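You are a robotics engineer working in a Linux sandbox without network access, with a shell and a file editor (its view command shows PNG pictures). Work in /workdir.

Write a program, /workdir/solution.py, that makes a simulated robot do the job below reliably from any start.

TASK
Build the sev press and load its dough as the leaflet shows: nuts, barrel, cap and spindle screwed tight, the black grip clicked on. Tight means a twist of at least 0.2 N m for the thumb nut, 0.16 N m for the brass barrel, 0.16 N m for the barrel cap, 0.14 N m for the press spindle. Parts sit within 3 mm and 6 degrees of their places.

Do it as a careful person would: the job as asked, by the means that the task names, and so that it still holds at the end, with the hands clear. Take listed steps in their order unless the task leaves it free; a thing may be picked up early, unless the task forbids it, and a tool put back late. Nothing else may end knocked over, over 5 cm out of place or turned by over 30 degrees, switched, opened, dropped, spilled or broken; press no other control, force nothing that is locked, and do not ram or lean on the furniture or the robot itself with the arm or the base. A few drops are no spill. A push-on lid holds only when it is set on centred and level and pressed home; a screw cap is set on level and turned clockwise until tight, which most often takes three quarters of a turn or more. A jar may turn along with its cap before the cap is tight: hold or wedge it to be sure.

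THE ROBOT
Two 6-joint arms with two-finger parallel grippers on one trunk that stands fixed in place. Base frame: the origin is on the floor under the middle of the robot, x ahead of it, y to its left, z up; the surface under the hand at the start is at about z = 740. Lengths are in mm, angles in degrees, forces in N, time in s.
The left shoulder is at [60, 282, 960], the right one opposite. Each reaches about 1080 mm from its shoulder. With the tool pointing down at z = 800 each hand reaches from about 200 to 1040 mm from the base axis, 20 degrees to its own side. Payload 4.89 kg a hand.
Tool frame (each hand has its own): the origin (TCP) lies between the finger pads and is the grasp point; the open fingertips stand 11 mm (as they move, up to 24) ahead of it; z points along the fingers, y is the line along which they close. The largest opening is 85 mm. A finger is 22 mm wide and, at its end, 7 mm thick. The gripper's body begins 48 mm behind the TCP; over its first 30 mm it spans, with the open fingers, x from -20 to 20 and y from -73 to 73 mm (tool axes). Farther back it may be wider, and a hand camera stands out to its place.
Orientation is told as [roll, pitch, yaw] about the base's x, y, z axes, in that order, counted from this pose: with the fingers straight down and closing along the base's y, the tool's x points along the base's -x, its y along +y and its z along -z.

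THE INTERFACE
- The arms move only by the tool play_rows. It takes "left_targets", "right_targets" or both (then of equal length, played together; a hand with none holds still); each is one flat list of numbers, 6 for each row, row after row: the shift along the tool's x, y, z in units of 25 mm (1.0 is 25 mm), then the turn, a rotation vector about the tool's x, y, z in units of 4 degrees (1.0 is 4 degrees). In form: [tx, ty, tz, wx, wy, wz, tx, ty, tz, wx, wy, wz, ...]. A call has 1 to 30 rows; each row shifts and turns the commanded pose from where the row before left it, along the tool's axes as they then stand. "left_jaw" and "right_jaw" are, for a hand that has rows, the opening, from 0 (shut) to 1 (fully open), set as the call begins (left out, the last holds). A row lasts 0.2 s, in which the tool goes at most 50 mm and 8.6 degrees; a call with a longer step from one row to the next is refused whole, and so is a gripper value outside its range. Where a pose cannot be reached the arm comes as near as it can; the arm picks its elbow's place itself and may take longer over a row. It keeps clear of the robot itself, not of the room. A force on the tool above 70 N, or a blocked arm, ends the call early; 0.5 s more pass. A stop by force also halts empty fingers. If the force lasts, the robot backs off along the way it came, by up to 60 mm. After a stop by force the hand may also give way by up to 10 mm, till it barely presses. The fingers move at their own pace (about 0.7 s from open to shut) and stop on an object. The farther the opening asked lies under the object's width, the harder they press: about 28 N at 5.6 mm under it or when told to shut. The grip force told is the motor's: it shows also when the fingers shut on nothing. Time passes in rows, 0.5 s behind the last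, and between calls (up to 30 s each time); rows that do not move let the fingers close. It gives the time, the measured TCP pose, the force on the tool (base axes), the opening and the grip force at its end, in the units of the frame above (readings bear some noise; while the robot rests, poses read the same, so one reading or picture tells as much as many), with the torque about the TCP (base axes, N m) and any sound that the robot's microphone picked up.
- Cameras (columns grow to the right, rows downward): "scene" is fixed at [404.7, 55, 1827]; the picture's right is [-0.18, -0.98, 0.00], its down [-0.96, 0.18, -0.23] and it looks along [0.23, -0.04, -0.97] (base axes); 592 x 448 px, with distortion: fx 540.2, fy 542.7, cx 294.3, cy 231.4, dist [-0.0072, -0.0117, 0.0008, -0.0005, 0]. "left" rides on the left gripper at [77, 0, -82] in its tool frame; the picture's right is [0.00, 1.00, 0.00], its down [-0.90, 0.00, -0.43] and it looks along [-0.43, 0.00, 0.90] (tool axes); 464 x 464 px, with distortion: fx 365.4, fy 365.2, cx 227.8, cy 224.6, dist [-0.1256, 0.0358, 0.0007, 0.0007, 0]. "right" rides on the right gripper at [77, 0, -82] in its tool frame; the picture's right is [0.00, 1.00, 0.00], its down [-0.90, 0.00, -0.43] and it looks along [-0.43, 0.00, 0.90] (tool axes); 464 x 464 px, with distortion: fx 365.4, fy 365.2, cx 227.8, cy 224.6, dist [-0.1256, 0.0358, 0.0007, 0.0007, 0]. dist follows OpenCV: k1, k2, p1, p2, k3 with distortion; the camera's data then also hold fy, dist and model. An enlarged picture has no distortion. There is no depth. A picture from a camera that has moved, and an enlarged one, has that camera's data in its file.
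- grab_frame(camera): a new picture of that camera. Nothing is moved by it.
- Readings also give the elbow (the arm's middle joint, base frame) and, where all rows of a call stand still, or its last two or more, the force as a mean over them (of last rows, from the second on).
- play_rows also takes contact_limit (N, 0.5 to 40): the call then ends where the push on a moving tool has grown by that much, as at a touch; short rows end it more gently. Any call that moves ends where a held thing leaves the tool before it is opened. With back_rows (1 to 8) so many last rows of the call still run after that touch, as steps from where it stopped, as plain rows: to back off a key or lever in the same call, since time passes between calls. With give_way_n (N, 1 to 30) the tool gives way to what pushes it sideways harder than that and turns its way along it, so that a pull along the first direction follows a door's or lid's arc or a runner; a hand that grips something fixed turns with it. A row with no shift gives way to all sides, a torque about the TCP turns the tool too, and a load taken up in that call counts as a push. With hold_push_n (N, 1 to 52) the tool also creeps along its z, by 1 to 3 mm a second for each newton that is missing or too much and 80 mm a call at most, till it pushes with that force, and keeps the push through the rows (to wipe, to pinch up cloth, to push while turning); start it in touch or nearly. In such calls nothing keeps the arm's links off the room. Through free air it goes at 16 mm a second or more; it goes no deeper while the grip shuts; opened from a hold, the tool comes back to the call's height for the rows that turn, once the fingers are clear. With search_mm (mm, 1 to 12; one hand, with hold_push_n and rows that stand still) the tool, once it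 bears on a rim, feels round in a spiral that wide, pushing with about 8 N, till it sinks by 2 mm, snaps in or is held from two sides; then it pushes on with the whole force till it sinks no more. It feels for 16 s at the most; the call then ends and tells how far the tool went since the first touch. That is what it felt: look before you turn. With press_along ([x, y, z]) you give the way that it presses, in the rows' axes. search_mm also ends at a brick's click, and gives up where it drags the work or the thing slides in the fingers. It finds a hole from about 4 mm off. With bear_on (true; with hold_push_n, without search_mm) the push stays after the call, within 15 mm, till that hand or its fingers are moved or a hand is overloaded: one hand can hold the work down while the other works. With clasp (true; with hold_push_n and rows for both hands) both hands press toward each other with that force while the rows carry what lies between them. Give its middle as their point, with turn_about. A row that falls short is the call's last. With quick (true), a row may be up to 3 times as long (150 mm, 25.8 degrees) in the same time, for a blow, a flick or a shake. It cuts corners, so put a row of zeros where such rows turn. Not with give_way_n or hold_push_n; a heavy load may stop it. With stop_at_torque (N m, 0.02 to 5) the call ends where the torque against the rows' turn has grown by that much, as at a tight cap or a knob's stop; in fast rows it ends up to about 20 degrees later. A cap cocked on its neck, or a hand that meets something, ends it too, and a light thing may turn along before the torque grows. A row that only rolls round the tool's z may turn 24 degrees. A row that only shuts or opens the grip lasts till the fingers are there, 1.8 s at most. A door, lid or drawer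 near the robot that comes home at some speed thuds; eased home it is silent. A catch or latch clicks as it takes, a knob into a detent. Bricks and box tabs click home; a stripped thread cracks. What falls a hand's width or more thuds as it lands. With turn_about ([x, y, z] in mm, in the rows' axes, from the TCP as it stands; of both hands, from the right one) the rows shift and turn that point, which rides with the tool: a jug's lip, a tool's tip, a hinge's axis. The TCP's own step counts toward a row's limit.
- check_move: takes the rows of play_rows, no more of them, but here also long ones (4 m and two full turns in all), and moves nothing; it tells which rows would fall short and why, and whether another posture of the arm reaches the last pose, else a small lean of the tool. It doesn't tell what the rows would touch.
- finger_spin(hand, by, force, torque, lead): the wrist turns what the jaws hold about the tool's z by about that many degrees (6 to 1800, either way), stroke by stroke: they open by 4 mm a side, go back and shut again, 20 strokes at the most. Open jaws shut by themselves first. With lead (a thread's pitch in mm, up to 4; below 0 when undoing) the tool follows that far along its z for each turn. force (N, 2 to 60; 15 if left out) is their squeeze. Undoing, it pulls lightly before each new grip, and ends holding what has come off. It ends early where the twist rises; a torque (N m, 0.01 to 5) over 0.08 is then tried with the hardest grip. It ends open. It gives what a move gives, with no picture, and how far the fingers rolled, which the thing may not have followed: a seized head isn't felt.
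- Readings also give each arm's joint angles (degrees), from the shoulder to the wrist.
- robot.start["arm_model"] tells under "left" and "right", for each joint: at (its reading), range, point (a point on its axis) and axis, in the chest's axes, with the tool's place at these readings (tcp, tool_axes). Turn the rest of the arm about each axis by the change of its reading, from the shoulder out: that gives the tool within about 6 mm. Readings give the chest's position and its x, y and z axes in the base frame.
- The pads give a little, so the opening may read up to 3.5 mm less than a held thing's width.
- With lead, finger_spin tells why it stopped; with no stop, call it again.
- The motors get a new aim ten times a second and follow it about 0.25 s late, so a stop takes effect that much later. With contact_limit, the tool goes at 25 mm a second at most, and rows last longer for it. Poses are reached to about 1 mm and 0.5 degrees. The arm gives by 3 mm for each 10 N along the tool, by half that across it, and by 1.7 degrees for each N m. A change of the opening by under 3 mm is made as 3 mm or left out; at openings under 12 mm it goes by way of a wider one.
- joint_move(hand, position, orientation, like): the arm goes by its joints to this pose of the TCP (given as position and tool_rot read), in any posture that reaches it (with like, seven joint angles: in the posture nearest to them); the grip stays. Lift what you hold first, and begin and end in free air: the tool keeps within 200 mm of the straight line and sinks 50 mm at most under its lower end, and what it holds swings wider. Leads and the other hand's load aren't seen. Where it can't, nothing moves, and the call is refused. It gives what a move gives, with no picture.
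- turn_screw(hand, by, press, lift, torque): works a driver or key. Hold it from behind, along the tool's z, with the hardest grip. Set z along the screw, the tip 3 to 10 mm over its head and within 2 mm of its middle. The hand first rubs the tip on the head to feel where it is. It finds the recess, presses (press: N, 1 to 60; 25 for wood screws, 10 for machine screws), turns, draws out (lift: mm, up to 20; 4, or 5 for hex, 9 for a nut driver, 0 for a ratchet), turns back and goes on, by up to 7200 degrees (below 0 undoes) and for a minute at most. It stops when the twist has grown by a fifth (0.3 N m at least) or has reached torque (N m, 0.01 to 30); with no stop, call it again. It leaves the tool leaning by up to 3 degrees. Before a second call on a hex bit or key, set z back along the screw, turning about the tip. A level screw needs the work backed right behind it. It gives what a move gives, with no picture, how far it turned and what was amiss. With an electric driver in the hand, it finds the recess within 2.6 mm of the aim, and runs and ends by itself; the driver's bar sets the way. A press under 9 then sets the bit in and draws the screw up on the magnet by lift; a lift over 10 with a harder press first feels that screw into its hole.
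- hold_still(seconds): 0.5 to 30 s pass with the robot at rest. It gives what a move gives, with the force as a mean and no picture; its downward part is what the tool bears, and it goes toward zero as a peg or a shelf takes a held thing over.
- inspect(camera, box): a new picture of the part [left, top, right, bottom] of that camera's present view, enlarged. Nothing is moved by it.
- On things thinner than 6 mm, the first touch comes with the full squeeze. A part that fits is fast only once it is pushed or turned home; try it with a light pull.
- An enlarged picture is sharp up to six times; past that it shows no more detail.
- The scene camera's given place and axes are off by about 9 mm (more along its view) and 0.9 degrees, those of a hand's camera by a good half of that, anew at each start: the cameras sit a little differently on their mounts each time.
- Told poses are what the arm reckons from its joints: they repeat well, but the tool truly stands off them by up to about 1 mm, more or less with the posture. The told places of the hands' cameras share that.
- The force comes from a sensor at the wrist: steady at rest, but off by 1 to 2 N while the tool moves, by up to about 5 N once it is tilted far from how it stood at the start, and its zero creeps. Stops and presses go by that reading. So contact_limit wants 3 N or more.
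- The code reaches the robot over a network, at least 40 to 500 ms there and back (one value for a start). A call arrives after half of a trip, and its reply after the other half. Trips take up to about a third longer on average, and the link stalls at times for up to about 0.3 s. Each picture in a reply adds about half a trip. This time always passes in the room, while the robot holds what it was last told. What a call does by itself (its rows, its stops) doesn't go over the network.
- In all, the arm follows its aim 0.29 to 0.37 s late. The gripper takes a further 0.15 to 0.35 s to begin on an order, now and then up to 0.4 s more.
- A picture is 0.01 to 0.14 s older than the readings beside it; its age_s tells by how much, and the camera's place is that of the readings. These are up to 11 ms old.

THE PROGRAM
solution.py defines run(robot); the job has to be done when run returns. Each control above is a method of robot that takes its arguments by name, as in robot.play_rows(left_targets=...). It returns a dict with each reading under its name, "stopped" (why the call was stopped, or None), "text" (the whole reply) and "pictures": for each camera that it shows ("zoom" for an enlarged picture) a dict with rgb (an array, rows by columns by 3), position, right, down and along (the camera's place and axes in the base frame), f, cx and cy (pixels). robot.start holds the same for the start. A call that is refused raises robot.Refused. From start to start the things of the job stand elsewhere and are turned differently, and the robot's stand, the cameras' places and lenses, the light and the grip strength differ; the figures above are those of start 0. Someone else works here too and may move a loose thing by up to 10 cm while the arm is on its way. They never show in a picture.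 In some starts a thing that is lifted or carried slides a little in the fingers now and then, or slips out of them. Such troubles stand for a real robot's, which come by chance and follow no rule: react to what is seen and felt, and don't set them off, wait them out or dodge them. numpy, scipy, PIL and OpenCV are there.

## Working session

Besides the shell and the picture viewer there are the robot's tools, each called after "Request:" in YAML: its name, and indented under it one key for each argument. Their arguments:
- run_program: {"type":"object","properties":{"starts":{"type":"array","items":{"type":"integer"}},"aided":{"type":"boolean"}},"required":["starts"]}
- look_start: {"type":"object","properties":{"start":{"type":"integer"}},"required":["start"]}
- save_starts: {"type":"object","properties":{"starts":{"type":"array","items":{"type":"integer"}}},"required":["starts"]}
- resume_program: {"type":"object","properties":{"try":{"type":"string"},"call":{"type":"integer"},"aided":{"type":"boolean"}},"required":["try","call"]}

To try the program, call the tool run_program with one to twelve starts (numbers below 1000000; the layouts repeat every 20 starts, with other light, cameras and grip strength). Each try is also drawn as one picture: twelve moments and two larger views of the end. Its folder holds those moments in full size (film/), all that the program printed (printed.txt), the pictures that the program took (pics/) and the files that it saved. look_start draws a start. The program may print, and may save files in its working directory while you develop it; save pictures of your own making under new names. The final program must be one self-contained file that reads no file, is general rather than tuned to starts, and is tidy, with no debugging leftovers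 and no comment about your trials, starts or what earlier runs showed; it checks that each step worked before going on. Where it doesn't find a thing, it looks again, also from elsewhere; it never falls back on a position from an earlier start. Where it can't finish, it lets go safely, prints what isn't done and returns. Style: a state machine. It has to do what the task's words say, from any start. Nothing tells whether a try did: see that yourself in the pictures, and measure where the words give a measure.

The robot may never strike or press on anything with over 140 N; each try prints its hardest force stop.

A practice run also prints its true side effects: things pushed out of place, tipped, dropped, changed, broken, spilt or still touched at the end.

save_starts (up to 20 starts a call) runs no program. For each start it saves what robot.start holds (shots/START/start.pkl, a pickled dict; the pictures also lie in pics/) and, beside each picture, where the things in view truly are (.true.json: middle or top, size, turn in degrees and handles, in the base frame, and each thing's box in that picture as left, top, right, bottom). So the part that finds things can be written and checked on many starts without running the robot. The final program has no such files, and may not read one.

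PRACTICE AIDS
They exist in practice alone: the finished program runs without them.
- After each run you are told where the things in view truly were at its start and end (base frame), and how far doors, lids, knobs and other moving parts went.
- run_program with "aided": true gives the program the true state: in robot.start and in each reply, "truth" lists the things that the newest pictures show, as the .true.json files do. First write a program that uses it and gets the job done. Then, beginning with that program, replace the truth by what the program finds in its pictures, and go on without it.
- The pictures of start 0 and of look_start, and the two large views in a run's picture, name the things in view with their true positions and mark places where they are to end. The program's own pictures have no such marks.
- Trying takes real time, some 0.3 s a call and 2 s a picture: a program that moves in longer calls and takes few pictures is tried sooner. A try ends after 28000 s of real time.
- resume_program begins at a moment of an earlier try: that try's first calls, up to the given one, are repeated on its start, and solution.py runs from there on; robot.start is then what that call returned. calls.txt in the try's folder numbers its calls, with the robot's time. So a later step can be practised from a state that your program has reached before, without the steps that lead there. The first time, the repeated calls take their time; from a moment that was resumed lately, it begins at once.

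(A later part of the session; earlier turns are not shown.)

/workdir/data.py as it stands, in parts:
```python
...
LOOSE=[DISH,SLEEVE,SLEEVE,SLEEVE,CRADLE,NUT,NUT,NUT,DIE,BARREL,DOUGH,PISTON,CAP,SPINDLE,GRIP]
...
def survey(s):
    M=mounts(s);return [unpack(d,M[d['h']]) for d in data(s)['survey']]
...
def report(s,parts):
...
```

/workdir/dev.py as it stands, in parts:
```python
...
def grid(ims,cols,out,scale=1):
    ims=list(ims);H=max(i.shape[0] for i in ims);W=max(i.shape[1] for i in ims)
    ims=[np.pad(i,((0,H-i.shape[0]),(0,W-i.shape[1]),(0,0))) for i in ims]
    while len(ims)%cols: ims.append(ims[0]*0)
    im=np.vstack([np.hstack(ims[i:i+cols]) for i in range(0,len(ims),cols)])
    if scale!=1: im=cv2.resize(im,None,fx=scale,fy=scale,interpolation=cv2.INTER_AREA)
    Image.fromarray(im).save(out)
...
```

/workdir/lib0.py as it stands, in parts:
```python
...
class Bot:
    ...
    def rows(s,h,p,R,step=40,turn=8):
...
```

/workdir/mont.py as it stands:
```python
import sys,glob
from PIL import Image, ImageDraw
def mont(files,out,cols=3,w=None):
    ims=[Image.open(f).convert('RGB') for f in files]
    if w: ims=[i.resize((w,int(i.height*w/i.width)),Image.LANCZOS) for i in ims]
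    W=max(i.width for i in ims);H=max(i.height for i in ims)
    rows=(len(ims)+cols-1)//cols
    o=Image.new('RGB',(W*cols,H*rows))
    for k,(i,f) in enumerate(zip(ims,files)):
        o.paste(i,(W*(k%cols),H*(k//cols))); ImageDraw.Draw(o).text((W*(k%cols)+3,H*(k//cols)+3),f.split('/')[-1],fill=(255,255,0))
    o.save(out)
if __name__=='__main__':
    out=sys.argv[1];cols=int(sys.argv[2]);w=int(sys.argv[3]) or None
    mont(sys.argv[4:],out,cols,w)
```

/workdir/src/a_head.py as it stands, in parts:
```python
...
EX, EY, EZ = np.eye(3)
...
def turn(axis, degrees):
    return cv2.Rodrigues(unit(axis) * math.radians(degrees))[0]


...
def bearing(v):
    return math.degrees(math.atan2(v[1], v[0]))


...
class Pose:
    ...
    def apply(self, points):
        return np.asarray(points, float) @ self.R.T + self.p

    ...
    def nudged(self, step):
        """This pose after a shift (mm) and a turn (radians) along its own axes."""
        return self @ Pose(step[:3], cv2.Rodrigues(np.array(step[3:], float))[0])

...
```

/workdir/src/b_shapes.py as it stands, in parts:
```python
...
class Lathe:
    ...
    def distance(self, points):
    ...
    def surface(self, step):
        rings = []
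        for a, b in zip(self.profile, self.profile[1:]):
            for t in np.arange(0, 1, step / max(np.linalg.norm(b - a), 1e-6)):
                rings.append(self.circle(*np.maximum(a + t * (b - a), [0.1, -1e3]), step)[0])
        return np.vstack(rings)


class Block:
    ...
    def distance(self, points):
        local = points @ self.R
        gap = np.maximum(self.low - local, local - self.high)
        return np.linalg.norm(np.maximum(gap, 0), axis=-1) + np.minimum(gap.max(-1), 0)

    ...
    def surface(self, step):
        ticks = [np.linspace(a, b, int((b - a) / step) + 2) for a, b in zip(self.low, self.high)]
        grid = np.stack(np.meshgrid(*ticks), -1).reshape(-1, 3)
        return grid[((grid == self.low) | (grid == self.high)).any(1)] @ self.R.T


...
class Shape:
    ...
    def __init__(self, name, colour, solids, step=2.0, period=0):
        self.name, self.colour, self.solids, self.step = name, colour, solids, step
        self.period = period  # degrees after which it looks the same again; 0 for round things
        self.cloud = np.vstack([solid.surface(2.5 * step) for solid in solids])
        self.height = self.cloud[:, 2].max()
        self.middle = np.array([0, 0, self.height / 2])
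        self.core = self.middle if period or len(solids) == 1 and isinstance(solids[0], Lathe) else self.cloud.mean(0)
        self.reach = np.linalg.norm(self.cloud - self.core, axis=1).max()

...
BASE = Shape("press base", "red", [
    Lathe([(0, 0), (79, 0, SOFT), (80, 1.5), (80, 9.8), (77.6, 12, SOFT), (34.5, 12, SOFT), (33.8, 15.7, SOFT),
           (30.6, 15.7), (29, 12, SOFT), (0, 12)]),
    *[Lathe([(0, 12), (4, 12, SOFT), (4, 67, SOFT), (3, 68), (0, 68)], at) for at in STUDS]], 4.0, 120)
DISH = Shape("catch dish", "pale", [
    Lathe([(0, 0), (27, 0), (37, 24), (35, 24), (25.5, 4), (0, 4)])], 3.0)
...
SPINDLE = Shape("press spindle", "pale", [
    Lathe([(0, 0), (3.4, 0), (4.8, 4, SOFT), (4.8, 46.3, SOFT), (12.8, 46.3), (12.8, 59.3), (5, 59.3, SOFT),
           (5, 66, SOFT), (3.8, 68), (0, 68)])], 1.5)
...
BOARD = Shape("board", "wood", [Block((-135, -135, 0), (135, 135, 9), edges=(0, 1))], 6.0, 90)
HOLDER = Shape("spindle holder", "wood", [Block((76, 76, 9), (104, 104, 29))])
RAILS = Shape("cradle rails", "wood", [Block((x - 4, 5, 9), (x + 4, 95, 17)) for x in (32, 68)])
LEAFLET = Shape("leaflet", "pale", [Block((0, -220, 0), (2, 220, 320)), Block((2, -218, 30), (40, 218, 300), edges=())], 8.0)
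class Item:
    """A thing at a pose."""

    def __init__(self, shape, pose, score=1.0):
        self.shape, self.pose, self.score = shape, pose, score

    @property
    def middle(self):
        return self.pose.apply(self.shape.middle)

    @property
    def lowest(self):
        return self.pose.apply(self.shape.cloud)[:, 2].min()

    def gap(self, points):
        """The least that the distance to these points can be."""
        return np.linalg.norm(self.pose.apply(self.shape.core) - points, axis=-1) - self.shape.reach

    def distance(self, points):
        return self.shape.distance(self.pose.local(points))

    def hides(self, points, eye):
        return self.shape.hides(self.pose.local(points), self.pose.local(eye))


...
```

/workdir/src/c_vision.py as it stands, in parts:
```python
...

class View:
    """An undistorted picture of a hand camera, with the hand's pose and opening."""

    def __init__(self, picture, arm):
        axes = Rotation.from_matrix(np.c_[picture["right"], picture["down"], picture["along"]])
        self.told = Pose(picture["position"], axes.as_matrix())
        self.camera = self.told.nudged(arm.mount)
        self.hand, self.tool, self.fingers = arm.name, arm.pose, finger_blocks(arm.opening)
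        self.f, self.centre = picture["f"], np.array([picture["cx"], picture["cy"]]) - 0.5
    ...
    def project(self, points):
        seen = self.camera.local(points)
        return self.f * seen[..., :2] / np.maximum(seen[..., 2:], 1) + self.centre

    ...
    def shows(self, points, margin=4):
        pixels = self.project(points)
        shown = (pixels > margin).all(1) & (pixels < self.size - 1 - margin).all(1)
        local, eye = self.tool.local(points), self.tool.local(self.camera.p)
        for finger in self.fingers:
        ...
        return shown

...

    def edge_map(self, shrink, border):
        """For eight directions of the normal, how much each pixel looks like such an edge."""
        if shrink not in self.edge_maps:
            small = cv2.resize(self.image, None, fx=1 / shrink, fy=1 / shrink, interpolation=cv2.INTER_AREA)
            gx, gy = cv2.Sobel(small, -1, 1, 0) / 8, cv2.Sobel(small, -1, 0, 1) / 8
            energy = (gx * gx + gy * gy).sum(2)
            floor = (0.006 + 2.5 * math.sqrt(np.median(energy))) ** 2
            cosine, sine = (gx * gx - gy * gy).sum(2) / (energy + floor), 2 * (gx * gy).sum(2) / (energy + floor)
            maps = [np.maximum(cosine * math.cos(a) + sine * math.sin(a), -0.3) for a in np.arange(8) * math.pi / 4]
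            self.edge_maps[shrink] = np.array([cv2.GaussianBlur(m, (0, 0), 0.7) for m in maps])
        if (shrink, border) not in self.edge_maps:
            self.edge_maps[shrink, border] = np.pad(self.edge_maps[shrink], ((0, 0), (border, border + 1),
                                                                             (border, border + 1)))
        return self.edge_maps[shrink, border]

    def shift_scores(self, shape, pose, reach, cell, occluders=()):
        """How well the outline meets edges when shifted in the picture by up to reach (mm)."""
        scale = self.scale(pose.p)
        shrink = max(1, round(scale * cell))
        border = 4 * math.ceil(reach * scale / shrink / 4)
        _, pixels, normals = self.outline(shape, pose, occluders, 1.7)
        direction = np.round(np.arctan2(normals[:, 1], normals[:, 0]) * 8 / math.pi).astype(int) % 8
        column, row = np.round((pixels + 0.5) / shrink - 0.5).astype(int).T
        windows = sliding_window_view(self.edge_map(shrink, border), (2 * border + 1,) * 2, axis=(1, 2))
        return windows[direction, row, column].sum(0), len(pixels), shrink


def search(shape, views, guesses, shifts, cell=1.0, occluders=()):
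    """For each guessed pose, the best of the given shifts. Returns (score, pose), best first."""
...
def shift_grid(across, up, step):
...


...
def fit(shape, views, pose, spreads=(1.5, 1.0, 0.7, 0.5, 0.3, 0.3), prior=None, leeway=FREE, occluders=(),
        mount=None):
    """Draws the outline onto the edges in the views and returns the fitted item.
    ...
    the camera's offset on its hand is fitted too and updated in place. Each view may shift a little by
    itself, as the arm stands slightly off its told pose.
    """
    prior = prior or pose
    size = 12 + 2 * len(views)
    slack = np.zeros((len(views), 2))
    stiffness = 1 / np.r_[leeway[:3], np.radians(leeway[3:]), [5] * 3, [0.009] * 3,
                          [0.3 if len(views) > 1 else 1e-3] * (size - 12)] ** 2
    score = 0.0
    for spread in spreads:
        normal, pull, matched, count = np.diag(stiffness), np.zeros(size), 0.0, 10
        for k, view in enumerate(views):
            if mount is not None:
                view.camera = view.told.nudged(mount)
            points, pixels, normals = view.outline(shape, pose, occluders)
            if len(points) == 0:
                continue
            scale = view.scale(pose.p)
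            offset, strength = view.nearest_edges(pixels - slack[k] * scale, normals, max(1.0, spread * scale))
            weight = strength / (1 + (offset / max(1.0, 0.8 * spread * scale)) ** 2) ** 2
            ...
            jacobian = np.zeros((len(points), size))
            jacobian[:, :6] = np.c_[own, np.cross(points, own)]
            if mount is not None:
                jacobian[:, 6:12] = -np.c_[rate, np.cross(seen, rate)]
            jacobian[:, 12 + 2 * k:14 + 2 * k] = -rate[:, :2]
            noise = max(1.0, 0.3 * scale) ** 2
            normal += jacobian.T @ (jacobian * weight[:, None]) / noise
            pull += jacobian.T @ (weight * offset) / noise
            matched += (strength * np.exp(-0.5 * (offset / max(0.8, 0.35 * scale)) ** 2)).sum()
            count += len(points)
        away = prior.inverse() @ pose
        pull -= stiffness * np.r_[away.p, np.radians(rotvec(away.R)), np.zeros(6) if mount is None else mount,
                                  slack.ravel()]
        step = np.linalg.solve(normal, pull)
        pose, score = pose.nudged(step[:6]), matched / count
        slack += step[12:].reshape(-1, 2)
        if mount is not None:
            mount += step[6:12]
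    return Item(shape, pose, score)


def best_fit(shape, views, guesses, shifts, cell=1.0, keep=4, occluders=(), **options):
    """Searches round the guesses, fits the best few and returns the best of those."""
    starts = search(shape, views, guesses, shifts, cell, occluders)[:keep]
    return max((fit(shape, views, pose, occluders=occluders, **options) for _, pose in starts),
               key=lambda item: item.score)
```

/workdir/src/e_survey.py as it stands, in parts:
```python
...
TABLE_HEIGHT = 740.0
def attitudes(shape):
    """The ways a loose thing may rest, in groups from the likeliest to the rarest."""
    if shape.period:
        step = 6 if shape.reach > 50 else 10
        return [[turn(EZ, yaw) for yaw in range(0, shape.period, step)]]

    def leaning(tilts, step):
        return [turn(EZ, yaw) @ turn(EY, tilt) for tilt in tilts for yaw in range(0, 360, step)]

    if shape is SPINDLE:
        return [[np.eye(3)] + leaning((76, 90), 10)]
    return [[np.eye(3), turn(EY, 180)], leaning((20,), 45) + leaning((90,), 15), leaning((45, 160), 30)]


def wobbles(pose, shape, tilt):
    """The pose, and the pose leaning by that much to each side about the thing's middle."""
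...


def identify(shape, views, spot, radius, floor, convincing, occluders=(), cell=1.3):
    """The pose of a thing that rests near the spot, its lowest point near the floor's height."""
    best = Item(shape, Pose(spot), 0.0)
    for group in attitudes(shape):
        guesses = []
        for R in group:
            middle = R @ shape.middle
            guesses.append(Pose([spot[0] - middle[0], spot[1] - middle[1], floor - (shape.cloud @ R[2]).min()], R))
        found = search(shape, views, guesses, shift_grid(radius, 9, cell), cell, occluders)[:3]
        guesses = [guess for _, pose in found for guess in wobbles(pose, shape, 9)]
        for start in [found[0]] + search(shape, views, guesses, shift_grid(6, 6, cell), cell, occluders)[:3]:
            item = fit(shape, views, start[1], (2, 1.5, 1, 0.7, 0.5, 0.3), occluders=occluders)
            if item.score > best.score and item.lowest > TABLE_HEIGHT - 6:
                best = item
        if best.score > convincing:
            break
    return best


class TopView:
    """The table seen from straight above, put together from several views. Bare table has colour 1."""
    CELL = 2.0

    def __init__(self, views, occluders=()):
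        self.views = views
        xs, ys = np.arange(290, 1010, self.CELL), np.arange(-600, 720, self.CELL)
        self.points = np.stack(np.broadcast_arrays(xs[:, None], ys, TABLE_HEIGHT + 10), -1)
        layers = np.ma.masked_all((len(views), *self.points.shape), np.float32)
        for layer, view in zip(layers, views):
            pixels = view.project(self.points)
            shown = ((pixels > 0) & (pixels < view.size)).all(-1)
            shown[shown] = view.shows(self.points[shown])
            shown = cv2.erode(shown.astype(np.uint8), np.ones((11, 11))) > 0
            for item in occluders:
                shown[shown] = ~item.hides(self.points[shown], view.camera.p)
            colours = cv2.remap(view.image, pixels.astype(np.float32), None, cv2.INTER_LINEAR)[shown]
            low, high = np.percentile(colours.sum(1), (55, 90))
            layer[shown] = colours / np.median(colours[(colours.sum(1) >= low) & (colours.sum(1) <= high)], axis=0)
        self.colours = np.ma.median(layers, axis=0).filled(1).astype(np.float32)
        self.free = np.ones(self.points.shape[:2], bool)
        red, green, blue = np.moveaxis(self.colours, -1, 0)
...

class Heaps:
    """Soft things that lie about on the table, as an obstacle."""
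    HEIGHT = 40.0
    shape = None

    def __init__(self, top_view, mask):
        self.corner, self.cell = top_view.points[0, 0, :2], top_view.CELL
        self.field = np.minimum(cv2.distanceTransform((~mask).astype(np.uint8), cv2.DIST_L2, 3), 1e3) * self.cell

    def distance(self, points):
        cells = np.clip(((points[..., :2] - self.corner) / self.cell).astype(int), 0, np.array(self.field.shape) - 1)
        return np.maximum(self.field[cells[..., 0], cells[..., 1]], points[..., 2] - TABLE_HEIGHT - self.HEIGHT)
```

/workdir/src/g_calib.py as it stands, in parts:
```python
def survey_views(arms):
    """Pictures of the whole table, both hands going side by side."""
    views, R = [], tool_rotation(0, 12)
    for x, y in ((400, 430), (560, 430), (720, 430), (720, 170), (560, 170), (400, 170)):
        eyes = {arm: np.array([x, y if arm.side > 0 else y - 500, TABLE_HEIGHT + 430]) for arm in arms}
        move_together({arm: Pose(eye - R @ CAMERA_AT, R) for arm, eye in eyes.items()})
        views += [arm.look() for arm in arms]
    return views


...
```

View /workdir/v/a.png

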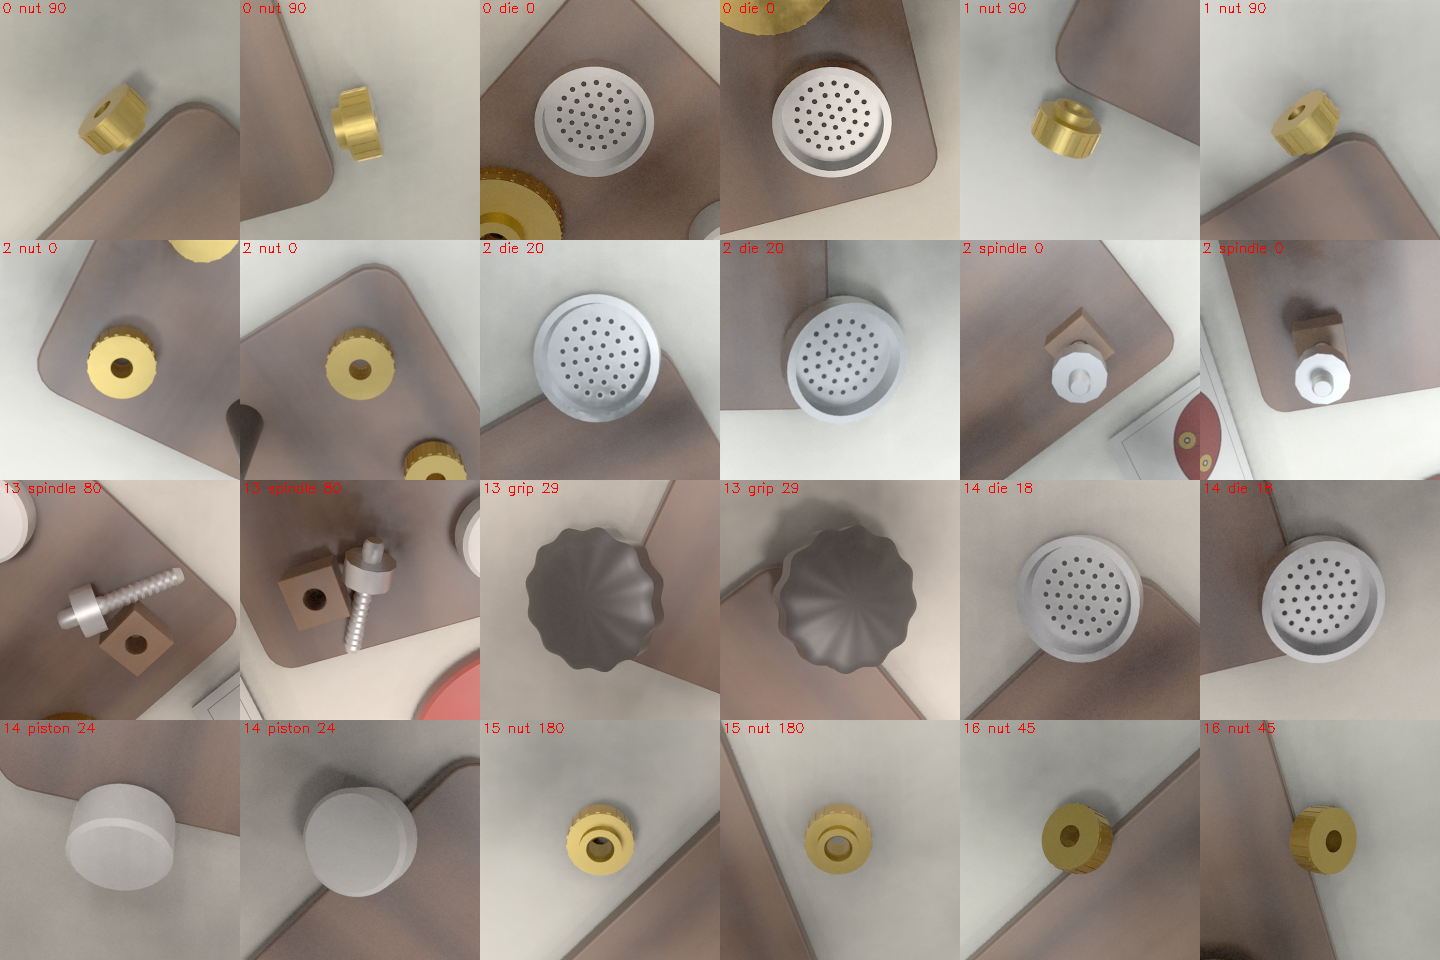

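```bash
cd /workdir && python - <<'E'
s=open('src/b_shapes.py').read()
s=s.replace('''    """A thing at a pose."""

    def __init__(self, shape, pose, score=1.0):
        self.shape, self.pose, self.score = shape, pose, score
''','''    """A thing at a pose. score is the share of its outline that was seen; support grows with its length too."""

    def __init__(self, shape, pose, score=1.0, support=0.0):
        self.shape, self.pose, self.score, self.support = shape, pose, score, support
''')
s=s.replace('''    @property
    def lowest(self):
        return self.pose.apply(self.shape.cloud)[:, 2].min()
''','''    @property
    def cloud(self):
        return self.pose.apply(self.shape.cloud)

    @property
    def lowest(self):
        return self.cloud[:, 2].min()

    def overlaps(self, other):
        return max(np.mean(a.distance(b.cloud) < 0.5) for a, b in ((self, other), (other, self))) > 0.15
''')
open('src/b_shapes.py','w').write(s)

s=open('src/c_vision.py').read()
s=s.replace("""    score = 0.0
    for spread in spreads:
        normal, pull, matched, count = np.diag(stiffness), np.zeros(size), 0.0, 10
""","""    matched, count = 0.0, 0
    for spread in spreads:
        normal, pull, matched, count = np.diag(stiffness), np.zeros(size), 0.0, 0
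""")
s=s.replace("pose, score = pose.nudged(step[:6]), matched / count","pose = pose.nudged(step[:6])")
s=s.replace("    return Item(shape, pose, score)\n","    return Item(shape, pose, matched / (count + 25), matched - 0.35 * count)\n")
s=s.replace("key=lambda item: item.score)\n\n","key=lambda item: item.support)\n")
open('src/c_vision.py','w').write(s)

s=open('src/e_survey.py').read()
head=s[:s.index("def identify(")]
tail=s[s.index("class Heaps:"):]
mid='''def identify(shape, views, spot, radius, floor, convincing, occluders=(), cell=1.3):
    """The pose of a thing that rests near the spot, its lowest point near the floor's height."""
    best = Item(shape, Pose(spot), 0.0, -np.inf)
    for group in attitudes(shape):
        guesses = []
        for R in group:
            middle = R @ shape.middle
            guesses.append(Pose([spot[0] - middle[0], spot[1] - middle[1], floor - (shape.cloud @ R[2]).min()], R))
        found = search(shape, views, guesses, shift_grid(radius, 9, cell), cell, occluders)[:3]
        guesses = [guess for _, pose in found for guess in wobbles(pose, shape, 9)]
        for start in found[:2] + search(shape, views, guesses, shift_grid(6, 6, cell), cell, occluders)[:3]:
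            item = fit(shape, views, start[1], (2, 1.5, 1, 0.7, 0.5, 0.3), occluders=occluders)
            if item.support > best.support and item.lowest > TABLE_HEIGHT - 6:
                best = item
        if best.score > convincing:
            break
    return best


class TopView:
    """The table seen from straight above, put together from several views. Bare table has colour 1."""
    CELL = 2.0

    def __init__(self, views, known=()):
        self.views, self.known = views, []
        xs, ys = np.arange(290, 1010, self.CELL), np.arange(-600, 720, self.CELL)
        self.points = np.stack(np.broadcast_arrays(xs[:, None], ys, TABLE_HEIGHT + 12), -1)
        self.shown = np.zeros((len(views), *self.points.shape[:2]), bool)
        self.edges = np.zeros(self.shown.shape, np.float32)
        layers = np.ma.masked_all((len(views), *self.points.shape), np.float32)
        for view, layer, shown, edges in zip(views, layers, self.shown, self.edges):
            pixels = view.project(self.points).astype(np.float32)
            shown |= ((pixels > 0) & (pixels < view.size)).all(-1)
            shown[shown] = view.shows(self.points[shown])
            shown &= cv2.erode(shown.astype(np.uint8), np.ones((11, 11))) > 0
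            colours = cv2.remap(view.image, pixels, None, cv2.INTER_LINEAR)[shown]
            low, high = np.percentile(colours.sum(1), (55, 90))
            layer[shown] = colours / np.median(colours[(colours.sum(1) >= low) & (colours.sum(1) <= high)], axis=0)
            edges[:] = cv2.remap(view.edginess(), pixels, None, cv2.INTER_LINEAR)
        self.unexplained = self.shown.copy()
        self.free = self.shown.sum(0) >= min(2, len(views))
        self.colours = np.ma.median(layers, axis=0).filled(1).astype(np.float32)
        red, green, blue = np.moveaxis(self.colours, -1, 0)
        self.light = self.colours.mean(-1)
        self.maps = {"gold": np.clip((green - blue - 0.07) / 0.12, 0, 1),
                     "red": np.clip((red - green - 0.17) / 0.1, 0, 1) * (green - blue < 0.1),
                     "blue": np.clip((blue - red - 0.15) / 0.1, 0, 1)}
        self.plain = 1 - np.max(list(self.maps.values()), axis=0)
        self.maps["wood"] = np.clip((0.88 - self.light) / 0.1, 0, 1) * (red > blue) * self.plain
        self.on_board = np.zeros_like(self.free)
        for item in known:
            self.explain(item)

    def views_of(self, point, count=4):
        """The nearest views that show that point."""
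        shown = [view for view in self.views if view.shows(np.array([point]), 20)[0]]
        return sorted(shown, key=lambda view: np.linalg.norm(view.camera.p - point))[:count]

    def hull(self, points, margin):
        """The cells within the margin of the points' hull; a margin below 0 shrinks the hull."""
        cells = np.clip((points[:, :2] - self.points[0, 0, :2]) / self.CELL, -2000, 2000)
        corners = cv2.convexHull(np.round(cells[:, ::-1]).astype(np.int32))
        mask = cv2.fillConvexPoly(np.zeros(self.free.shape, np.uint8), corners, 1)
        cv2.polylines(mask, [corners], True, int(margin > 0), max(1, round(2 * abs(margin) / self.CELL)))
        return mask > 0

    def explain(self, item):
        """Takes a known thing out of each view; of a board, only its edges."""
        self.known.append(item)
        if item.shape is BOARD:
            self.on_board |= self.hull(item.cloud, 1)
            self.unexplained &= ~self.hull(item.cloud, 7) | self.hull(item.cloud, -5)
            return
        for view, unexplained in zip(self.views, self.unexplained):
            eye = view.camera.p
            for cloud in item.shape.clouds:
                rays = item.pose.apply(cloud) - eye
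                reach = (eye[2] - self.points[0, 0, 2]) / np.maximum(-rays[:, 2:], 10)
                unexplained &= ~self.hull(eye + reach * rays, 4)

    def colour_map(self, colour):
        """How much each cell looks like a thing of that colour that is not known yet."""
        votes = self.unexplained.sum(0)
        if colour == "pale":
            looks = np.minimum((self.edges * self.unexplained).sum(0) / np.maximum(votes, 1) / 0.4, 1) * self.plain
        elif colour == "black":
            wood = np.median(self.light[self.on_board & self.free]) if (self.on_board & self.free).any() else 1.0
            level = np.where(self.on_board, wood, 1.0)
            ground = level * cv2.medianBlur(np.clip(self.light / level * 128, 0, 255).astype(np.uint8), 51) / 128
            looks = np.clip((0.85 - self.light / ground) / 0.15, 0, 1) * self.plain
        else:
            looks = self.maps[colour]
        return (looks * self.free * (2 * votes > self.shown.sum(0))).astype(np.float32)

    def peaks(self, colour, radius, count, corners=False):
        """The middles of the patches that most look like a disc, or a square, of that colour."""
        reach = int((radius + 14) * (1.3 if corners else 1) / self.CELL)
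        x, y = np.mgrid[-reach:reach + 1, -reach:reach + 1] * self.CELL
        sizes = [np.hypot(x, y)]
        if corners:
            sizes = [np.maximum(abs(x * c + y * s), abs(y * c - x * s)) for c, s, _ in map(heading, range(-20, 21, 5))]
        looks, response = self.colour_map(colour), 0
        for size in sizes:
            patch, ring = size < radius, (size > radius + 6) & (size < radius + 14)
            kernel = (patch / patch.sum() - 0.8 * ring / ring.sum()).astype(np.float32)
            response = np.maximum(response, cv2.filter2D(looks, -1, kernel, borderType=cv2.BORDER_CONSTANT))
        for _ in range(count):
            best = np.unravel_index(response.argmax(), response.shape)
            if response[best] < 0.06:
                return
            if self.views_of(self.points[best]):
                yield self.points[best]
            apart = 2 * radius if corners else radius + 12
            response[np.linalg.norm(self.points - self.points[best], axis=-1) < apart] = 0

    def find_base(self):
        for spot in self.peaks("red", 78, 1):
            guesses = [Pose([*spot[:2], TABLE_HEIGHT + up], R) for R in attitudes(BASE)[0] for up in (-8, 0, 8)]
            base = best_fit(BASE, self.views_of(spot, 1), guesses, shift_grid(16, 0, 1.0), 1.5,
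                            leeway=(20, 20, 8, 1, 1, 30))
            return base if base.score > 0.35 else None
        return None

    def find_furniture(self):
        """The boards with what is fixed on them, and the leaflet behind them."""
        boards, fittings = [], []
        for spot in self.peaks("wood", 133, 2, corners=True):
            views = self.views_of(spot)
            guesses = [Pose([*spot[:2], TABLE_HEIGHT], turn(EZ, yaw)) for yaw in range(-20, 21, 2)]
            board = best_fit(BOARD, views, guesses, shift_grid(20, 0, 2), 2.5, 2, spreads=(4, 3, 2, 1, 1),
                             leeway=(20, 20, 0.1, 0.05, 0.05, 30))
            if board.score > 0.25:
                boards.append(board)
                options = [(*search(shape, views, [board.pose], shift_grid(3, 0, 1))[0], shape)
                           for shape in (HOLDER, RAILS)]
                _, pose, shape = max(options, key=lambda option: option[0])
                fittings.append(Item(shape, pose))
        if not boards:
            return []
        foot = np.mean([board.pose.p for board in boards], axis=0) + 158 * EX
        guesses = [Pose(foot, turn(EZ, yaw) @ turn(EY, 30)) for yaw in range(-8, 9, 2)]
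        views = self.views_of(foot + 150 * EY, 2) + self.views_of(foot - 150 * EY, 2)
        leaflet = search(LEAFLET, views, guesses, shift_grid(24, 0, 2), 2.0, boards)[0][1]
        return boards + fittings + [Item(LEAFLET, leaflet)]

    def find_cloths(self):
        coloured = (np.maximum(self.colour_map("gold"), self.colour_map("blue")) > 0.5).astype(np.uint8)
        _, labels, sizes, _ = cv2.connectedComponentsWithStats(cv2.morphologyEx(coloured, cv2.MORPH_OPEN,
                                                                                np.ones((3, 3))))
        cloths = (labels > 0) & (sizes[labels, cv2.CC_STAT_AREA] * self.CELL ** 2 > 8000) & ~self.on_board
        heaps = Heaps(self, cloths)
        self.free &= heaps.field > 14
        return heaps

    def find_part(self, shape, unlike=()):
        """The likeliest loose part of that shape, away from the spots that it is known not to be at."""
        best = None
        radius = {"pale": shape.reach, "red": 34}.get(shape.colour, shape.solids[0].radius)
        spots = list(self.peaks(shape.colour, min(radius, 38), 6))
        if shape is SPINDLE:
            spots = [item.pose.apply(HOLDER.core) for item in self.known if item.shape is HOLDER] + spots
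        for spot in spots:
            views = self.views_of(spot)
            if not views:
                continue
            near = [item for item in self.known if item.gap(spot) < 70 and item.shape not in (BOARD, LEAFLET, RAILS)]
            item = identify(shape, views, spot, 8 + 0.5 * shape.reach, TABLE_HEIGHT + 7, 0.62, near)
            ruled_out = any(np.linalg.norm(item.middle - point) < 12 for point in unlike) or any(
                item.overlaps(other) for other in near if other.shape is not HOLDER)
            if not ruled_out and item.score > (best.score if best else 0.33):
                best = item
                if best.score > 0.55:
                    break
        if best:
            self.explain(best)
        return best

    def find_parts(self, shapes):
        """Finds the listed loose parts, the most telling ones first."""
        order = sorted(shapes, key=lambda shape: (shape.colour == "pale" and shape is not DISH, shape is SPINDLE,
                                                  -shape.solids[0].radius))
        return [item for item in map(self.find_part, order) if item]


'''
open('src/e_survey.py','w').write(head+mid+tail)

s=open('src/b_shapes.py').read()
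s=s.replace("""        self.cloud = np.vstack([solid.surface(2.5 * step) for solid in solids])
""","""        self.clouds = [solid.surface(2.5 * step) for solid in solids]
        self.cloud = np.vstack(self.clouds)
""")
open('src/b_shapes.py','w').write(s)
s=open('src/c_vision.py').read()
s=s.replace('''    def edge_map(self, shrink, border):''','''    def edginess(self):
        """How much each pixel looks like an edge, from 0 to 1."""
        energy = (cv2.Sobel(self.image, -1, 1, 0) ** 2 + cv2.Sobel(self.image, -1, 0, 1) ** 2).sum(2) / 64
        return energy ** 2 / (energy ** 2 + (0.006 + 3 * math.sqrt(np.median(energy))) ** 4)

    def edge_map(self, shrink, border):''')
open('src/c_vision.py','w').write(s)
E
cat > t7.py <<'E'
exec(open('data.py').read())
import sys
for s in map(int,sys.argv[1:]):
    vs=survey(s);t=time.time()
    tv=TopView(vs);t1=time.time();base=tv.find_base();F=tv.find_furniture()
    for it in [base]+F: tv.explain(it)
    H=tv.find_cloths();t2=time.time()
    im=(np.clip(tv.colours*150,0,255)).astype(np.uint8);im[~tv.free]//=2
    im2=np.dstack([tv.colour_map('pale'),np.maximum(tv.colour_map('gold'),tv.colour_map('red')*.5),tv.colour_map('black')])*255
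    parts=tv.find_parts(LOOSE)
    print(s,'t',round(t1-t,1),round(t2-t1,1),round(time.time()-t2,1))
    report(s,parts)
    for p in parts+F:
        for c in cv2.findContours(tv.hull(p.cloud,1).astype(np.uint8),0,1)[0]: cv2.polylines(im,[c],1,(0,255,0))
    grid([im[::-1,::-1],im2.astype(np.uint8)[::-1,::-1]],2,f'v/top{s}.png')
    pickle.dump([(p.shape.name,p.pose.p,p.pose.R,p.score) for p in [base]+F+parts],open(f'v/found{s}.pkl','wb'))
E
cat > both.sh <<'E'
#!/bin/bash
export OMP_NUM_THREADS=1 OPENBLAS_NUM_THREADS=1; (python $1 0 1 2 3 6 10 > v/o1.txt 2>&1 & python $1 12 13 14 15 16 18 > v/o2.txt 2>&1; wait); cat v/o1.txt v/o2.txt
E
chmod +x both.sh; ./both.sh t7.py
```

```text
0 t 1.8 1.0 20.0
    dish 44[e9 t16/0] sleeve 59 sleeve 55 sleeve 59 cradle 65 die 72 roll 70 piston 77 nut 75 nut 72 nut 46[e2 t169/90] barrel 79 cap 78 spindle 63 grip 69
1 t 1.6 0.9 23.1
    dish 66 sleeve 64 sleeve 63 sleeve 65 cradle 69 die 64 roll 57 piston 82 nut 48[e5 t11/90] nut 73 nut 76 barrel 56 cap 62 spindle 39[e45 t81/80] grip 67
2 t 1.6 0.9 20.9
    dish 60[e343 t81/0] sleeve 59 sleeve 55 sleeve 59 cradle 62 die 59[e751 t46/20] roll 68 piston 78 nut 70 nut 72 nut 73 barrel 70 cap 67 spindle 73 grip 74[e4 t13/0]
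3 t 1.7 1.0 20.6
    dish 56[e449 t90/0] sleeve 63 sleeve 57 sleeve 62 cradle 66 die 60 roll 65 piston 79 nut 75 nut 77 nut 78 barrel 70 cap 70 spindle 51 grip 71
6 t 1.7 0.9 18.6
    dish 68 sleeve 77[e2 t81/90] sleeve 64 sleeve 63 cradle 67 die 67 roll 68 piston 83 nut 74 nut 76 nut 76 barrel 76 cap 71 spindle 58 grip 70[e1 t10/0]
10 t 1.7 1.2 30.8
    dish 48[e538 t83/0] sleeve 63 sleeve 64 sleeve 65 cradle 64 die 69 roll 76 piston 76 nut 74 nut 73 nut 74 barrel 76 cap 72 spindle 51 grip 71[e2 t14/0]
12 t 1.7 1.0 13.7
    dish 70[e336 t87/0] sleeve 70 sleeve 72 sleeve 69 cradle 70 die 58[e592 t44/19] roll 66 piston 74 nut 77 nut 77 nut 78 barrel 72 cap 71 spindle 72 grip 73
13 t 1.6 1.0 19.5
    dish 67 sleeve 58 sleeve 60 sleeve 66 cradle 68 die 73 roll 67 piston 78 nut 78 nut 76 nut 75 barrel 76 cap 78 spindle 53 grip 65[e5 t10/29]
14 t 1.6 0.9 22.5
    dish 68 sleeve 62 sleeve 61 sleeve 59 cradle 66 die 61 roll 59 piston 34[e1041 t58/24] nut 76 nut 73 nut 73[e136 t2/0] barrel 68 cap 74 spindle 35[e31 t84/94] grip 77
15 t 1.6 1.0 20.1
    dish 69 sleeve 65 sleeve 64 sleeve 66 cradle 66 die 78[e1 t179/0] roll 67 piston 76 nut 73 nut 74 nut 78[e3 t4/180] barrel 75 cap 73 spindle 52 grip 73
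16 t 1.7 1.0 19.5
    dish 75 sleeve 73 sleeve 59[e2 t172/0] sleeve 72 cradle 73 die 69 roll 65 piston 83 nut 78 nut 78 nut 63[e5 t4/45] barrel 77 cap 70 spindle 50 grip 72
18 t 1.5 0.9 37.0
    dish 63[e331 t86/0] sleeve 58 sleeve 60 sleeve 61 cradle 68 die 58[e844 t45/22] roll 74 piston 74 nut 73 nut 71 nut 77 barrel 71 cap 76 spindle 49[e252 t76/92] grip 75
```

```bash
cd /workdir && python mont.py v/a.png 1 0 v/top1.png v/top2.png v/top14.png v/top18.png
```

```text
(no output)
```

View /workdir/v/a.png

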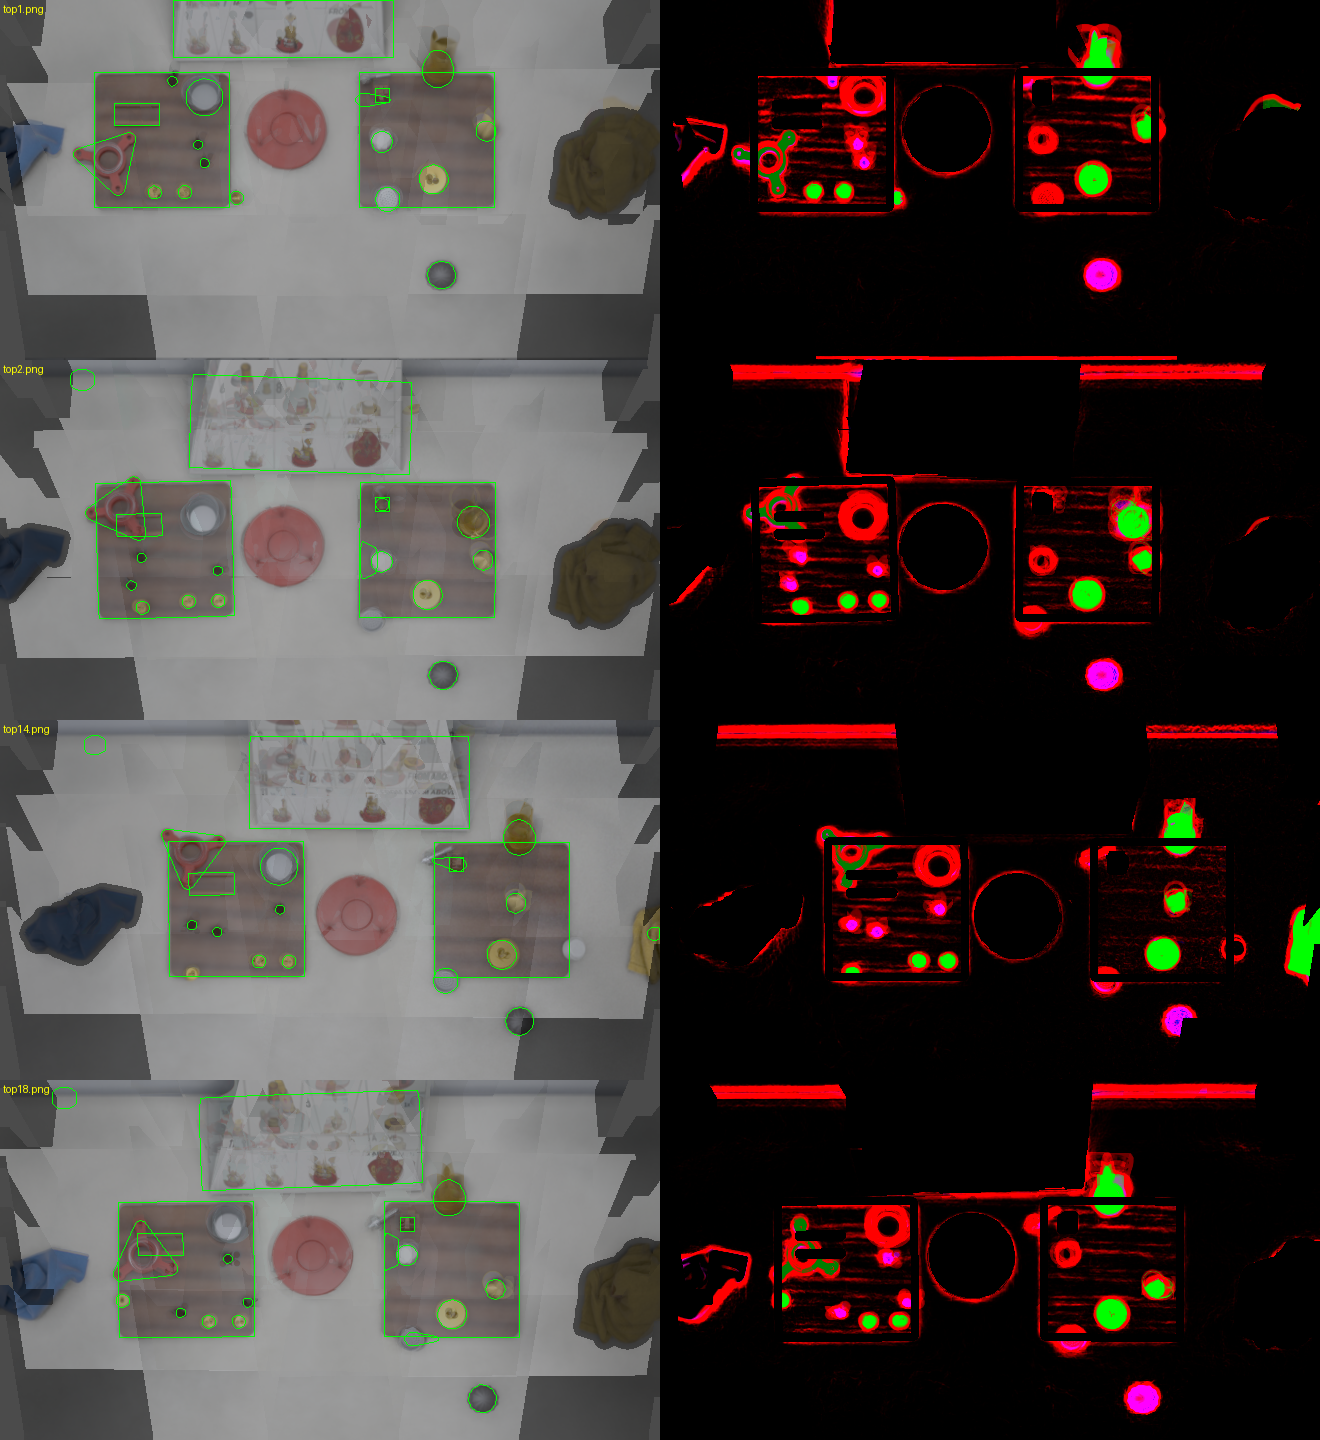

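```bash
cd /workdir && python - <<'E'
s=open('src/c_vision.py').read()
old=s[s.index("    def edginess(self):"):s.index("    def shift_scores(")]
new='''    def edge_map(self, shrink, border):
        """For eight directions of the normal, how much each pixel looks like such an edge."""
        if shrink not in self.edge_maps:
            small = cv2.resize(self.image, None, fx=1 / shrink, fy=1 / shrink, interpolation=cv2.INTER_AREA)
            _, cosine, sine = edge_tensor(small)
            maps = [np.maximum(cosine * math.cos(a) + sine * math.sin(a), -0.3) for a in np.arange(8) * math.pi / 4]
            self.edge_maps[shrink] = np.array([cv2.GaussianBlur(m, (0, 0), 0.7) for m in maps])
        if (shrink, border) not in self.edge_maps:
            self.edge_maps[shrink, border] = np.pad(self.edge_maps[shrink], ((0, 0), (border, border + 1),
                                                                             (border, border + 1)))
        return self.edge_maps[shrink, border]

'''
s=s.replace(old,new)
s=s.replace('''class View:''','''def edge_tensor(image, shown=...):
    """For each pixel, the edge's strength (0 to 1), and that times the cosine and sine of twice its angle."""
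    gx, gy = cv2.Sobel(image, -1, 1, 0) / 8, cv2.Sobel(image, -1, 0, 1) / 8
    energy = (gx * gx + gy * gy).sum(2)
    floor = (0.006 + 2.5 * math.sqrt(np.median(energy[shown]))) ** 2
    return np.array([energy, (gx * gx - gy * gy).sum(2), 2 * (gx * gy).sum(2)]) / (energy + floor)


class View:''')
s=s.replace("""    matched, count = 0.0, 0
    for spread in spreads:
        normal, pull, matched, count = np.diag(stiffness), np.zeros(size), 0.0, 0
""","""    for spread in spreads:
        normal, pull = np.diag(stiffness), np.zeros(size)
        matched, count = np.zeros(4), np.zeros(4)  # for edges that face each of four ways
""")
s=s.replace("""            matched += (strength * np.exp(-0.5 * (offset / max(0.8, 0.35 * scale)) ** 2)).sum()
            count += len(points)
""","""            facing = np.arctan2(normals[:, 1], normals[:, 0]) - math.radians(bearing(view.camera.R[:, 0]))
            share = np.cos(facing[:, None] - np.arange(4) * math.pi / 4) ** 4 / 1.5
            matched += (strength * np.exp(-0.5 * (offset / max(0.8, 0.35 * scale)) ** 2)) @ share
            count += share.sum(0)
""")
s=s.replace("    return Item(shape, pose, matched / (count + 25), matched - 0.35 * count)\n","""    shares = matched / (count + 6)
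    return Item(shape, pose, (shares.mean() + shares.min()) / 2, (matched - 0.35 * count).sum())
""")
open('src/c_vision.py','w').write(s)

s=open('src/e_survey.py').read()
s=s.replace("""    return [[np.eye(3), turn(EY, 180)], leaning((20,), 45) + leaning((90,), 15), leaning((45, 160), 30)]
""","""    on_side = leaning((90,), 15) if shape.height > shape.solids[0].radius else []
    return [[np.eye(3), turn(EY, 180)], leaning((20,), 45) + on_side, leaning((45, 160), 30)]
""")
s=s.replace("""        self.edges = np.zeros(self.shown.shape, np.float32)
""","""        self.edges = np.zeros((len(views), 3, *self.points.shape[:2]), np.float32)
""")
s=s.replace("""            colours = cv2.remap(view.image, pixels, None, cv2.INTER_LINEAR)[shown]
""","""            image = cv2.remap(view.image, pixels, None, cv2.INTER_LINEAR)
            edges[:], colours = edge_tensor(image, shown), image[shown]
""")
s=s.replace("""            edges[:] = cv2.remap(view.edginess(), pixels, None, cv2.INTER_LINEAR)
""","")
s=s.replace("self.free = self.shown.sum(0) >= min(2, len(views))","self.free = self.shown.any(0)")
s=s.replace('''        """Takes a known thing out of each view; of a board, only its edges."""
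        self.known.append(item)
        if item.shape is BOARD:
            self.on_board |= self.hull(item.cloud, 1)
            self.unexplained &= ~self.hull(item.cloud, 7) | self.hull(item.cloud, -5)
            return
''','''        """Takes a known thing out of each view. A board stays, as things lie on it."""
        self.known.append(item)
        if item.shape is BOARD:
            self.on_board |= self.hull(item.cloud, 1)
            return
''')
s=s.replace('''        """The cells within the margin of the points' hull; a margin below 0 shrinks the hull."""''','''        """The cells within the margin of the points' hull."""''')
s=s.replace("cv2.polylines(mask, [corners], True, int(margin > 0), max(1, round(2 * abs(margin) / self.CELL)))","cv2.polylines(mask, [corners], True, 1, round(2 * margin / self.CELL))")
s=s.replace('''    def colour_map(self, colour):
        """How much each cell looks like a thing of that colour that is not known yet."""
        votes = self.unexplained.sum(0)
        if colour == "pale":
            looks = np.minimum((self.edges * self.unexplained).sum(0) / np.maximum(votes, 1) / 0.4, 1) * self.plain
''','''    def colour_map(self, colour, radius=20.0):
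        """How much each cell looks like a thing of that colour that is not known yet."""
        votes = self.unexplained.sum(0)
        if colour == "pale":  # pale things show only by edges that face all ways
            edges = (self.edges * self.edges[:, :1] * self.unexplained[:, None]).sum(0) / np.maximum(votes, 2)
            strength, cosine, sine = (cv2.GaussianBlur(m * self.plain, (0, 0), radius / 5) for m in edges)
            looks = 3 * np.maximum(strength - 1.15 * np.hypot(cosine, sine), 0)
''')
s=s.replace("looks, response = self.colour_map(colour), 0","looks, response = self.colour_map(colour, radius), 0")
s=s.replace("""        cloths = (labels > 0) & (sizes[labels, cv2.CC_STAT_AREA] * self.CELL ** 2 > 8000) & ~self.on_board
""","""        border = cv2.erode(self.free.astype(np.uint8), np.ones((5, 5)), borderValue=0) == 0
        least = np.where(np.isin(labels, labels[border]), 1500, 8000)
        cloths = (labels > 0) & (sizes[labels, cv2.CC_STAT_AREA] * self.CELL ** 2 > least) & ~self.on_board
""")
s=s.replace("""            if not views:
                continue
""","""            if len(views) < 2:
                continue
""")
s=s.replace("if response[best] < 0.06:","if response[best] < 0.02:")
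open('src/e_survey.py','w').write(s)
s=open('src/g_calib.py').read()
s=s.replace("for x, y in ((400, 430), (560, 430), (720, 430), (720, 170), (560, 170), (400, 170)):","rows = (370, 480, 600, 730)\n    for x, y in [(x, 430) for x in rows] + [(x, 170) for x in rows[::-1]]:")
open('src/g_calib.py','w').write(s)
E
./both.sh t7.py
```

```text
0 t 2.3 1.2 33.6
    dish 63 sleeve 59 sleeve 56[e36 t0/0] sleeve 56 cradle 64 die 71 roll 69 piston 74 nut 74 nut 72 nut 45[e2 t169/90] barrel 77 cap 77 press spindle MISSING grip 69
1 t 1.9 1.3 53.4
    dish 48[e230 t172/0] sleeve 60 sleeve 61 sleeve 64 cradle MISSING die 58 roll 54 piston 80 nut 42[e5 t11/90] nut 72 nut 73 barrel 56 cap 60 spindle 49 grip 66
2 t 2.2 1.5 27.0
    dish 65 sleeve 55 sleeve 52 sleeve 58 cradle 60 die 58 roll 65 piston 78 nut 68 nut 71 nut 70 barrel 69 cap 66 spindle 72 grip 73[e4 t13/0]
3 t 2.4 1.5 45.1
    dish 44[e632 t178/0] sleeve 60 sleeve 56 sleeve 62 cradle 65 die 60 roll 65 piston 76 nut 73 nut 76 nut 77 barrel 68 cap 67 spindle 49 grip 36[e453 t8/0]
6 t 2.5 1.5 29.2
    dish 40[e523 t178/0] sleeve 75[e2 t81/90] sleeve 61 sleeve 62 cradle 67 die 66 roll 64 piston 83 nut 71 nut 75 nut 75 barrel 75 cap 70 spindle 57 grip 39[e524 t4/0]
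10 t 2.7 1.8 27.0
    dish 45[e546 t176/0] sleeve 61 sleeve 63 sleeve 63 cradle 63 die 68 roll 72 piston 71 nut 73 nut 72 nut 73 barrel 76 cap 71 spindle 49 grip 42[e543 t3/0]
12 t 1.9 1.0 18.4
    dish 72 sleeve 68 sleeve 70 sleeve 68 cradle 70 die 66 roll 64 piston 74 nut 77 nut 76 nut 76 barrel 70 cap 71 spindle 71 grip 71
13 t 2.1 1.2 35.7
    dish 65 sleeve 53 sleeve 59 sleeve 65 cradle 67 die 72 roll 67 piston 77 nut 77 nut 75 nut 74 barrel 76 cap 77 spindle 48 grip 63[e5 t10/29]
14 t 2.3 1.5 51.1
    dish 48[e178 t174/0] sleeve 60 sleeve 60 sleeve 57 cradle MISSING die 56 roll 54 piston 63 nut 74 nut 73 nut 69 barrel 64 cap 74 spindle 49 black hand grip MISSING
15 t 2.0 1.5 43.8
    dish 45[e146 t170/0] sleeve 63 sleeve 62 sleeve 65 cradle MISSING die 64 roll 65 piston 74 nut 72 nut 73 nut 77[e3 t4/180] barrel 74 cap 73 spindle 48 grip 71
16 t 2.6 1.5 36.3
    dish 41[e12 t177/0] sleeve 76[e2 t81/90] sleeve 54 sleeve 70 cradle 72 die 68 roll 62 piston 81 nut 77 nut 77 nut 62[e5 t4/45] barrel 77 cap 69 spindle 45 grip 71
18 t 2.5 1.5 45.4
    dish 40[e614 t175/0] sleeve 55 sleeve 56 sleeve 58 cradle 68 die 41[e167 t158/22] roll 73 piston 35[e96 t93/0] nut 72 nut 69 nut 76 barrel 69 cap 76 spindle 47 grip 39[e182 t3/0]
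```

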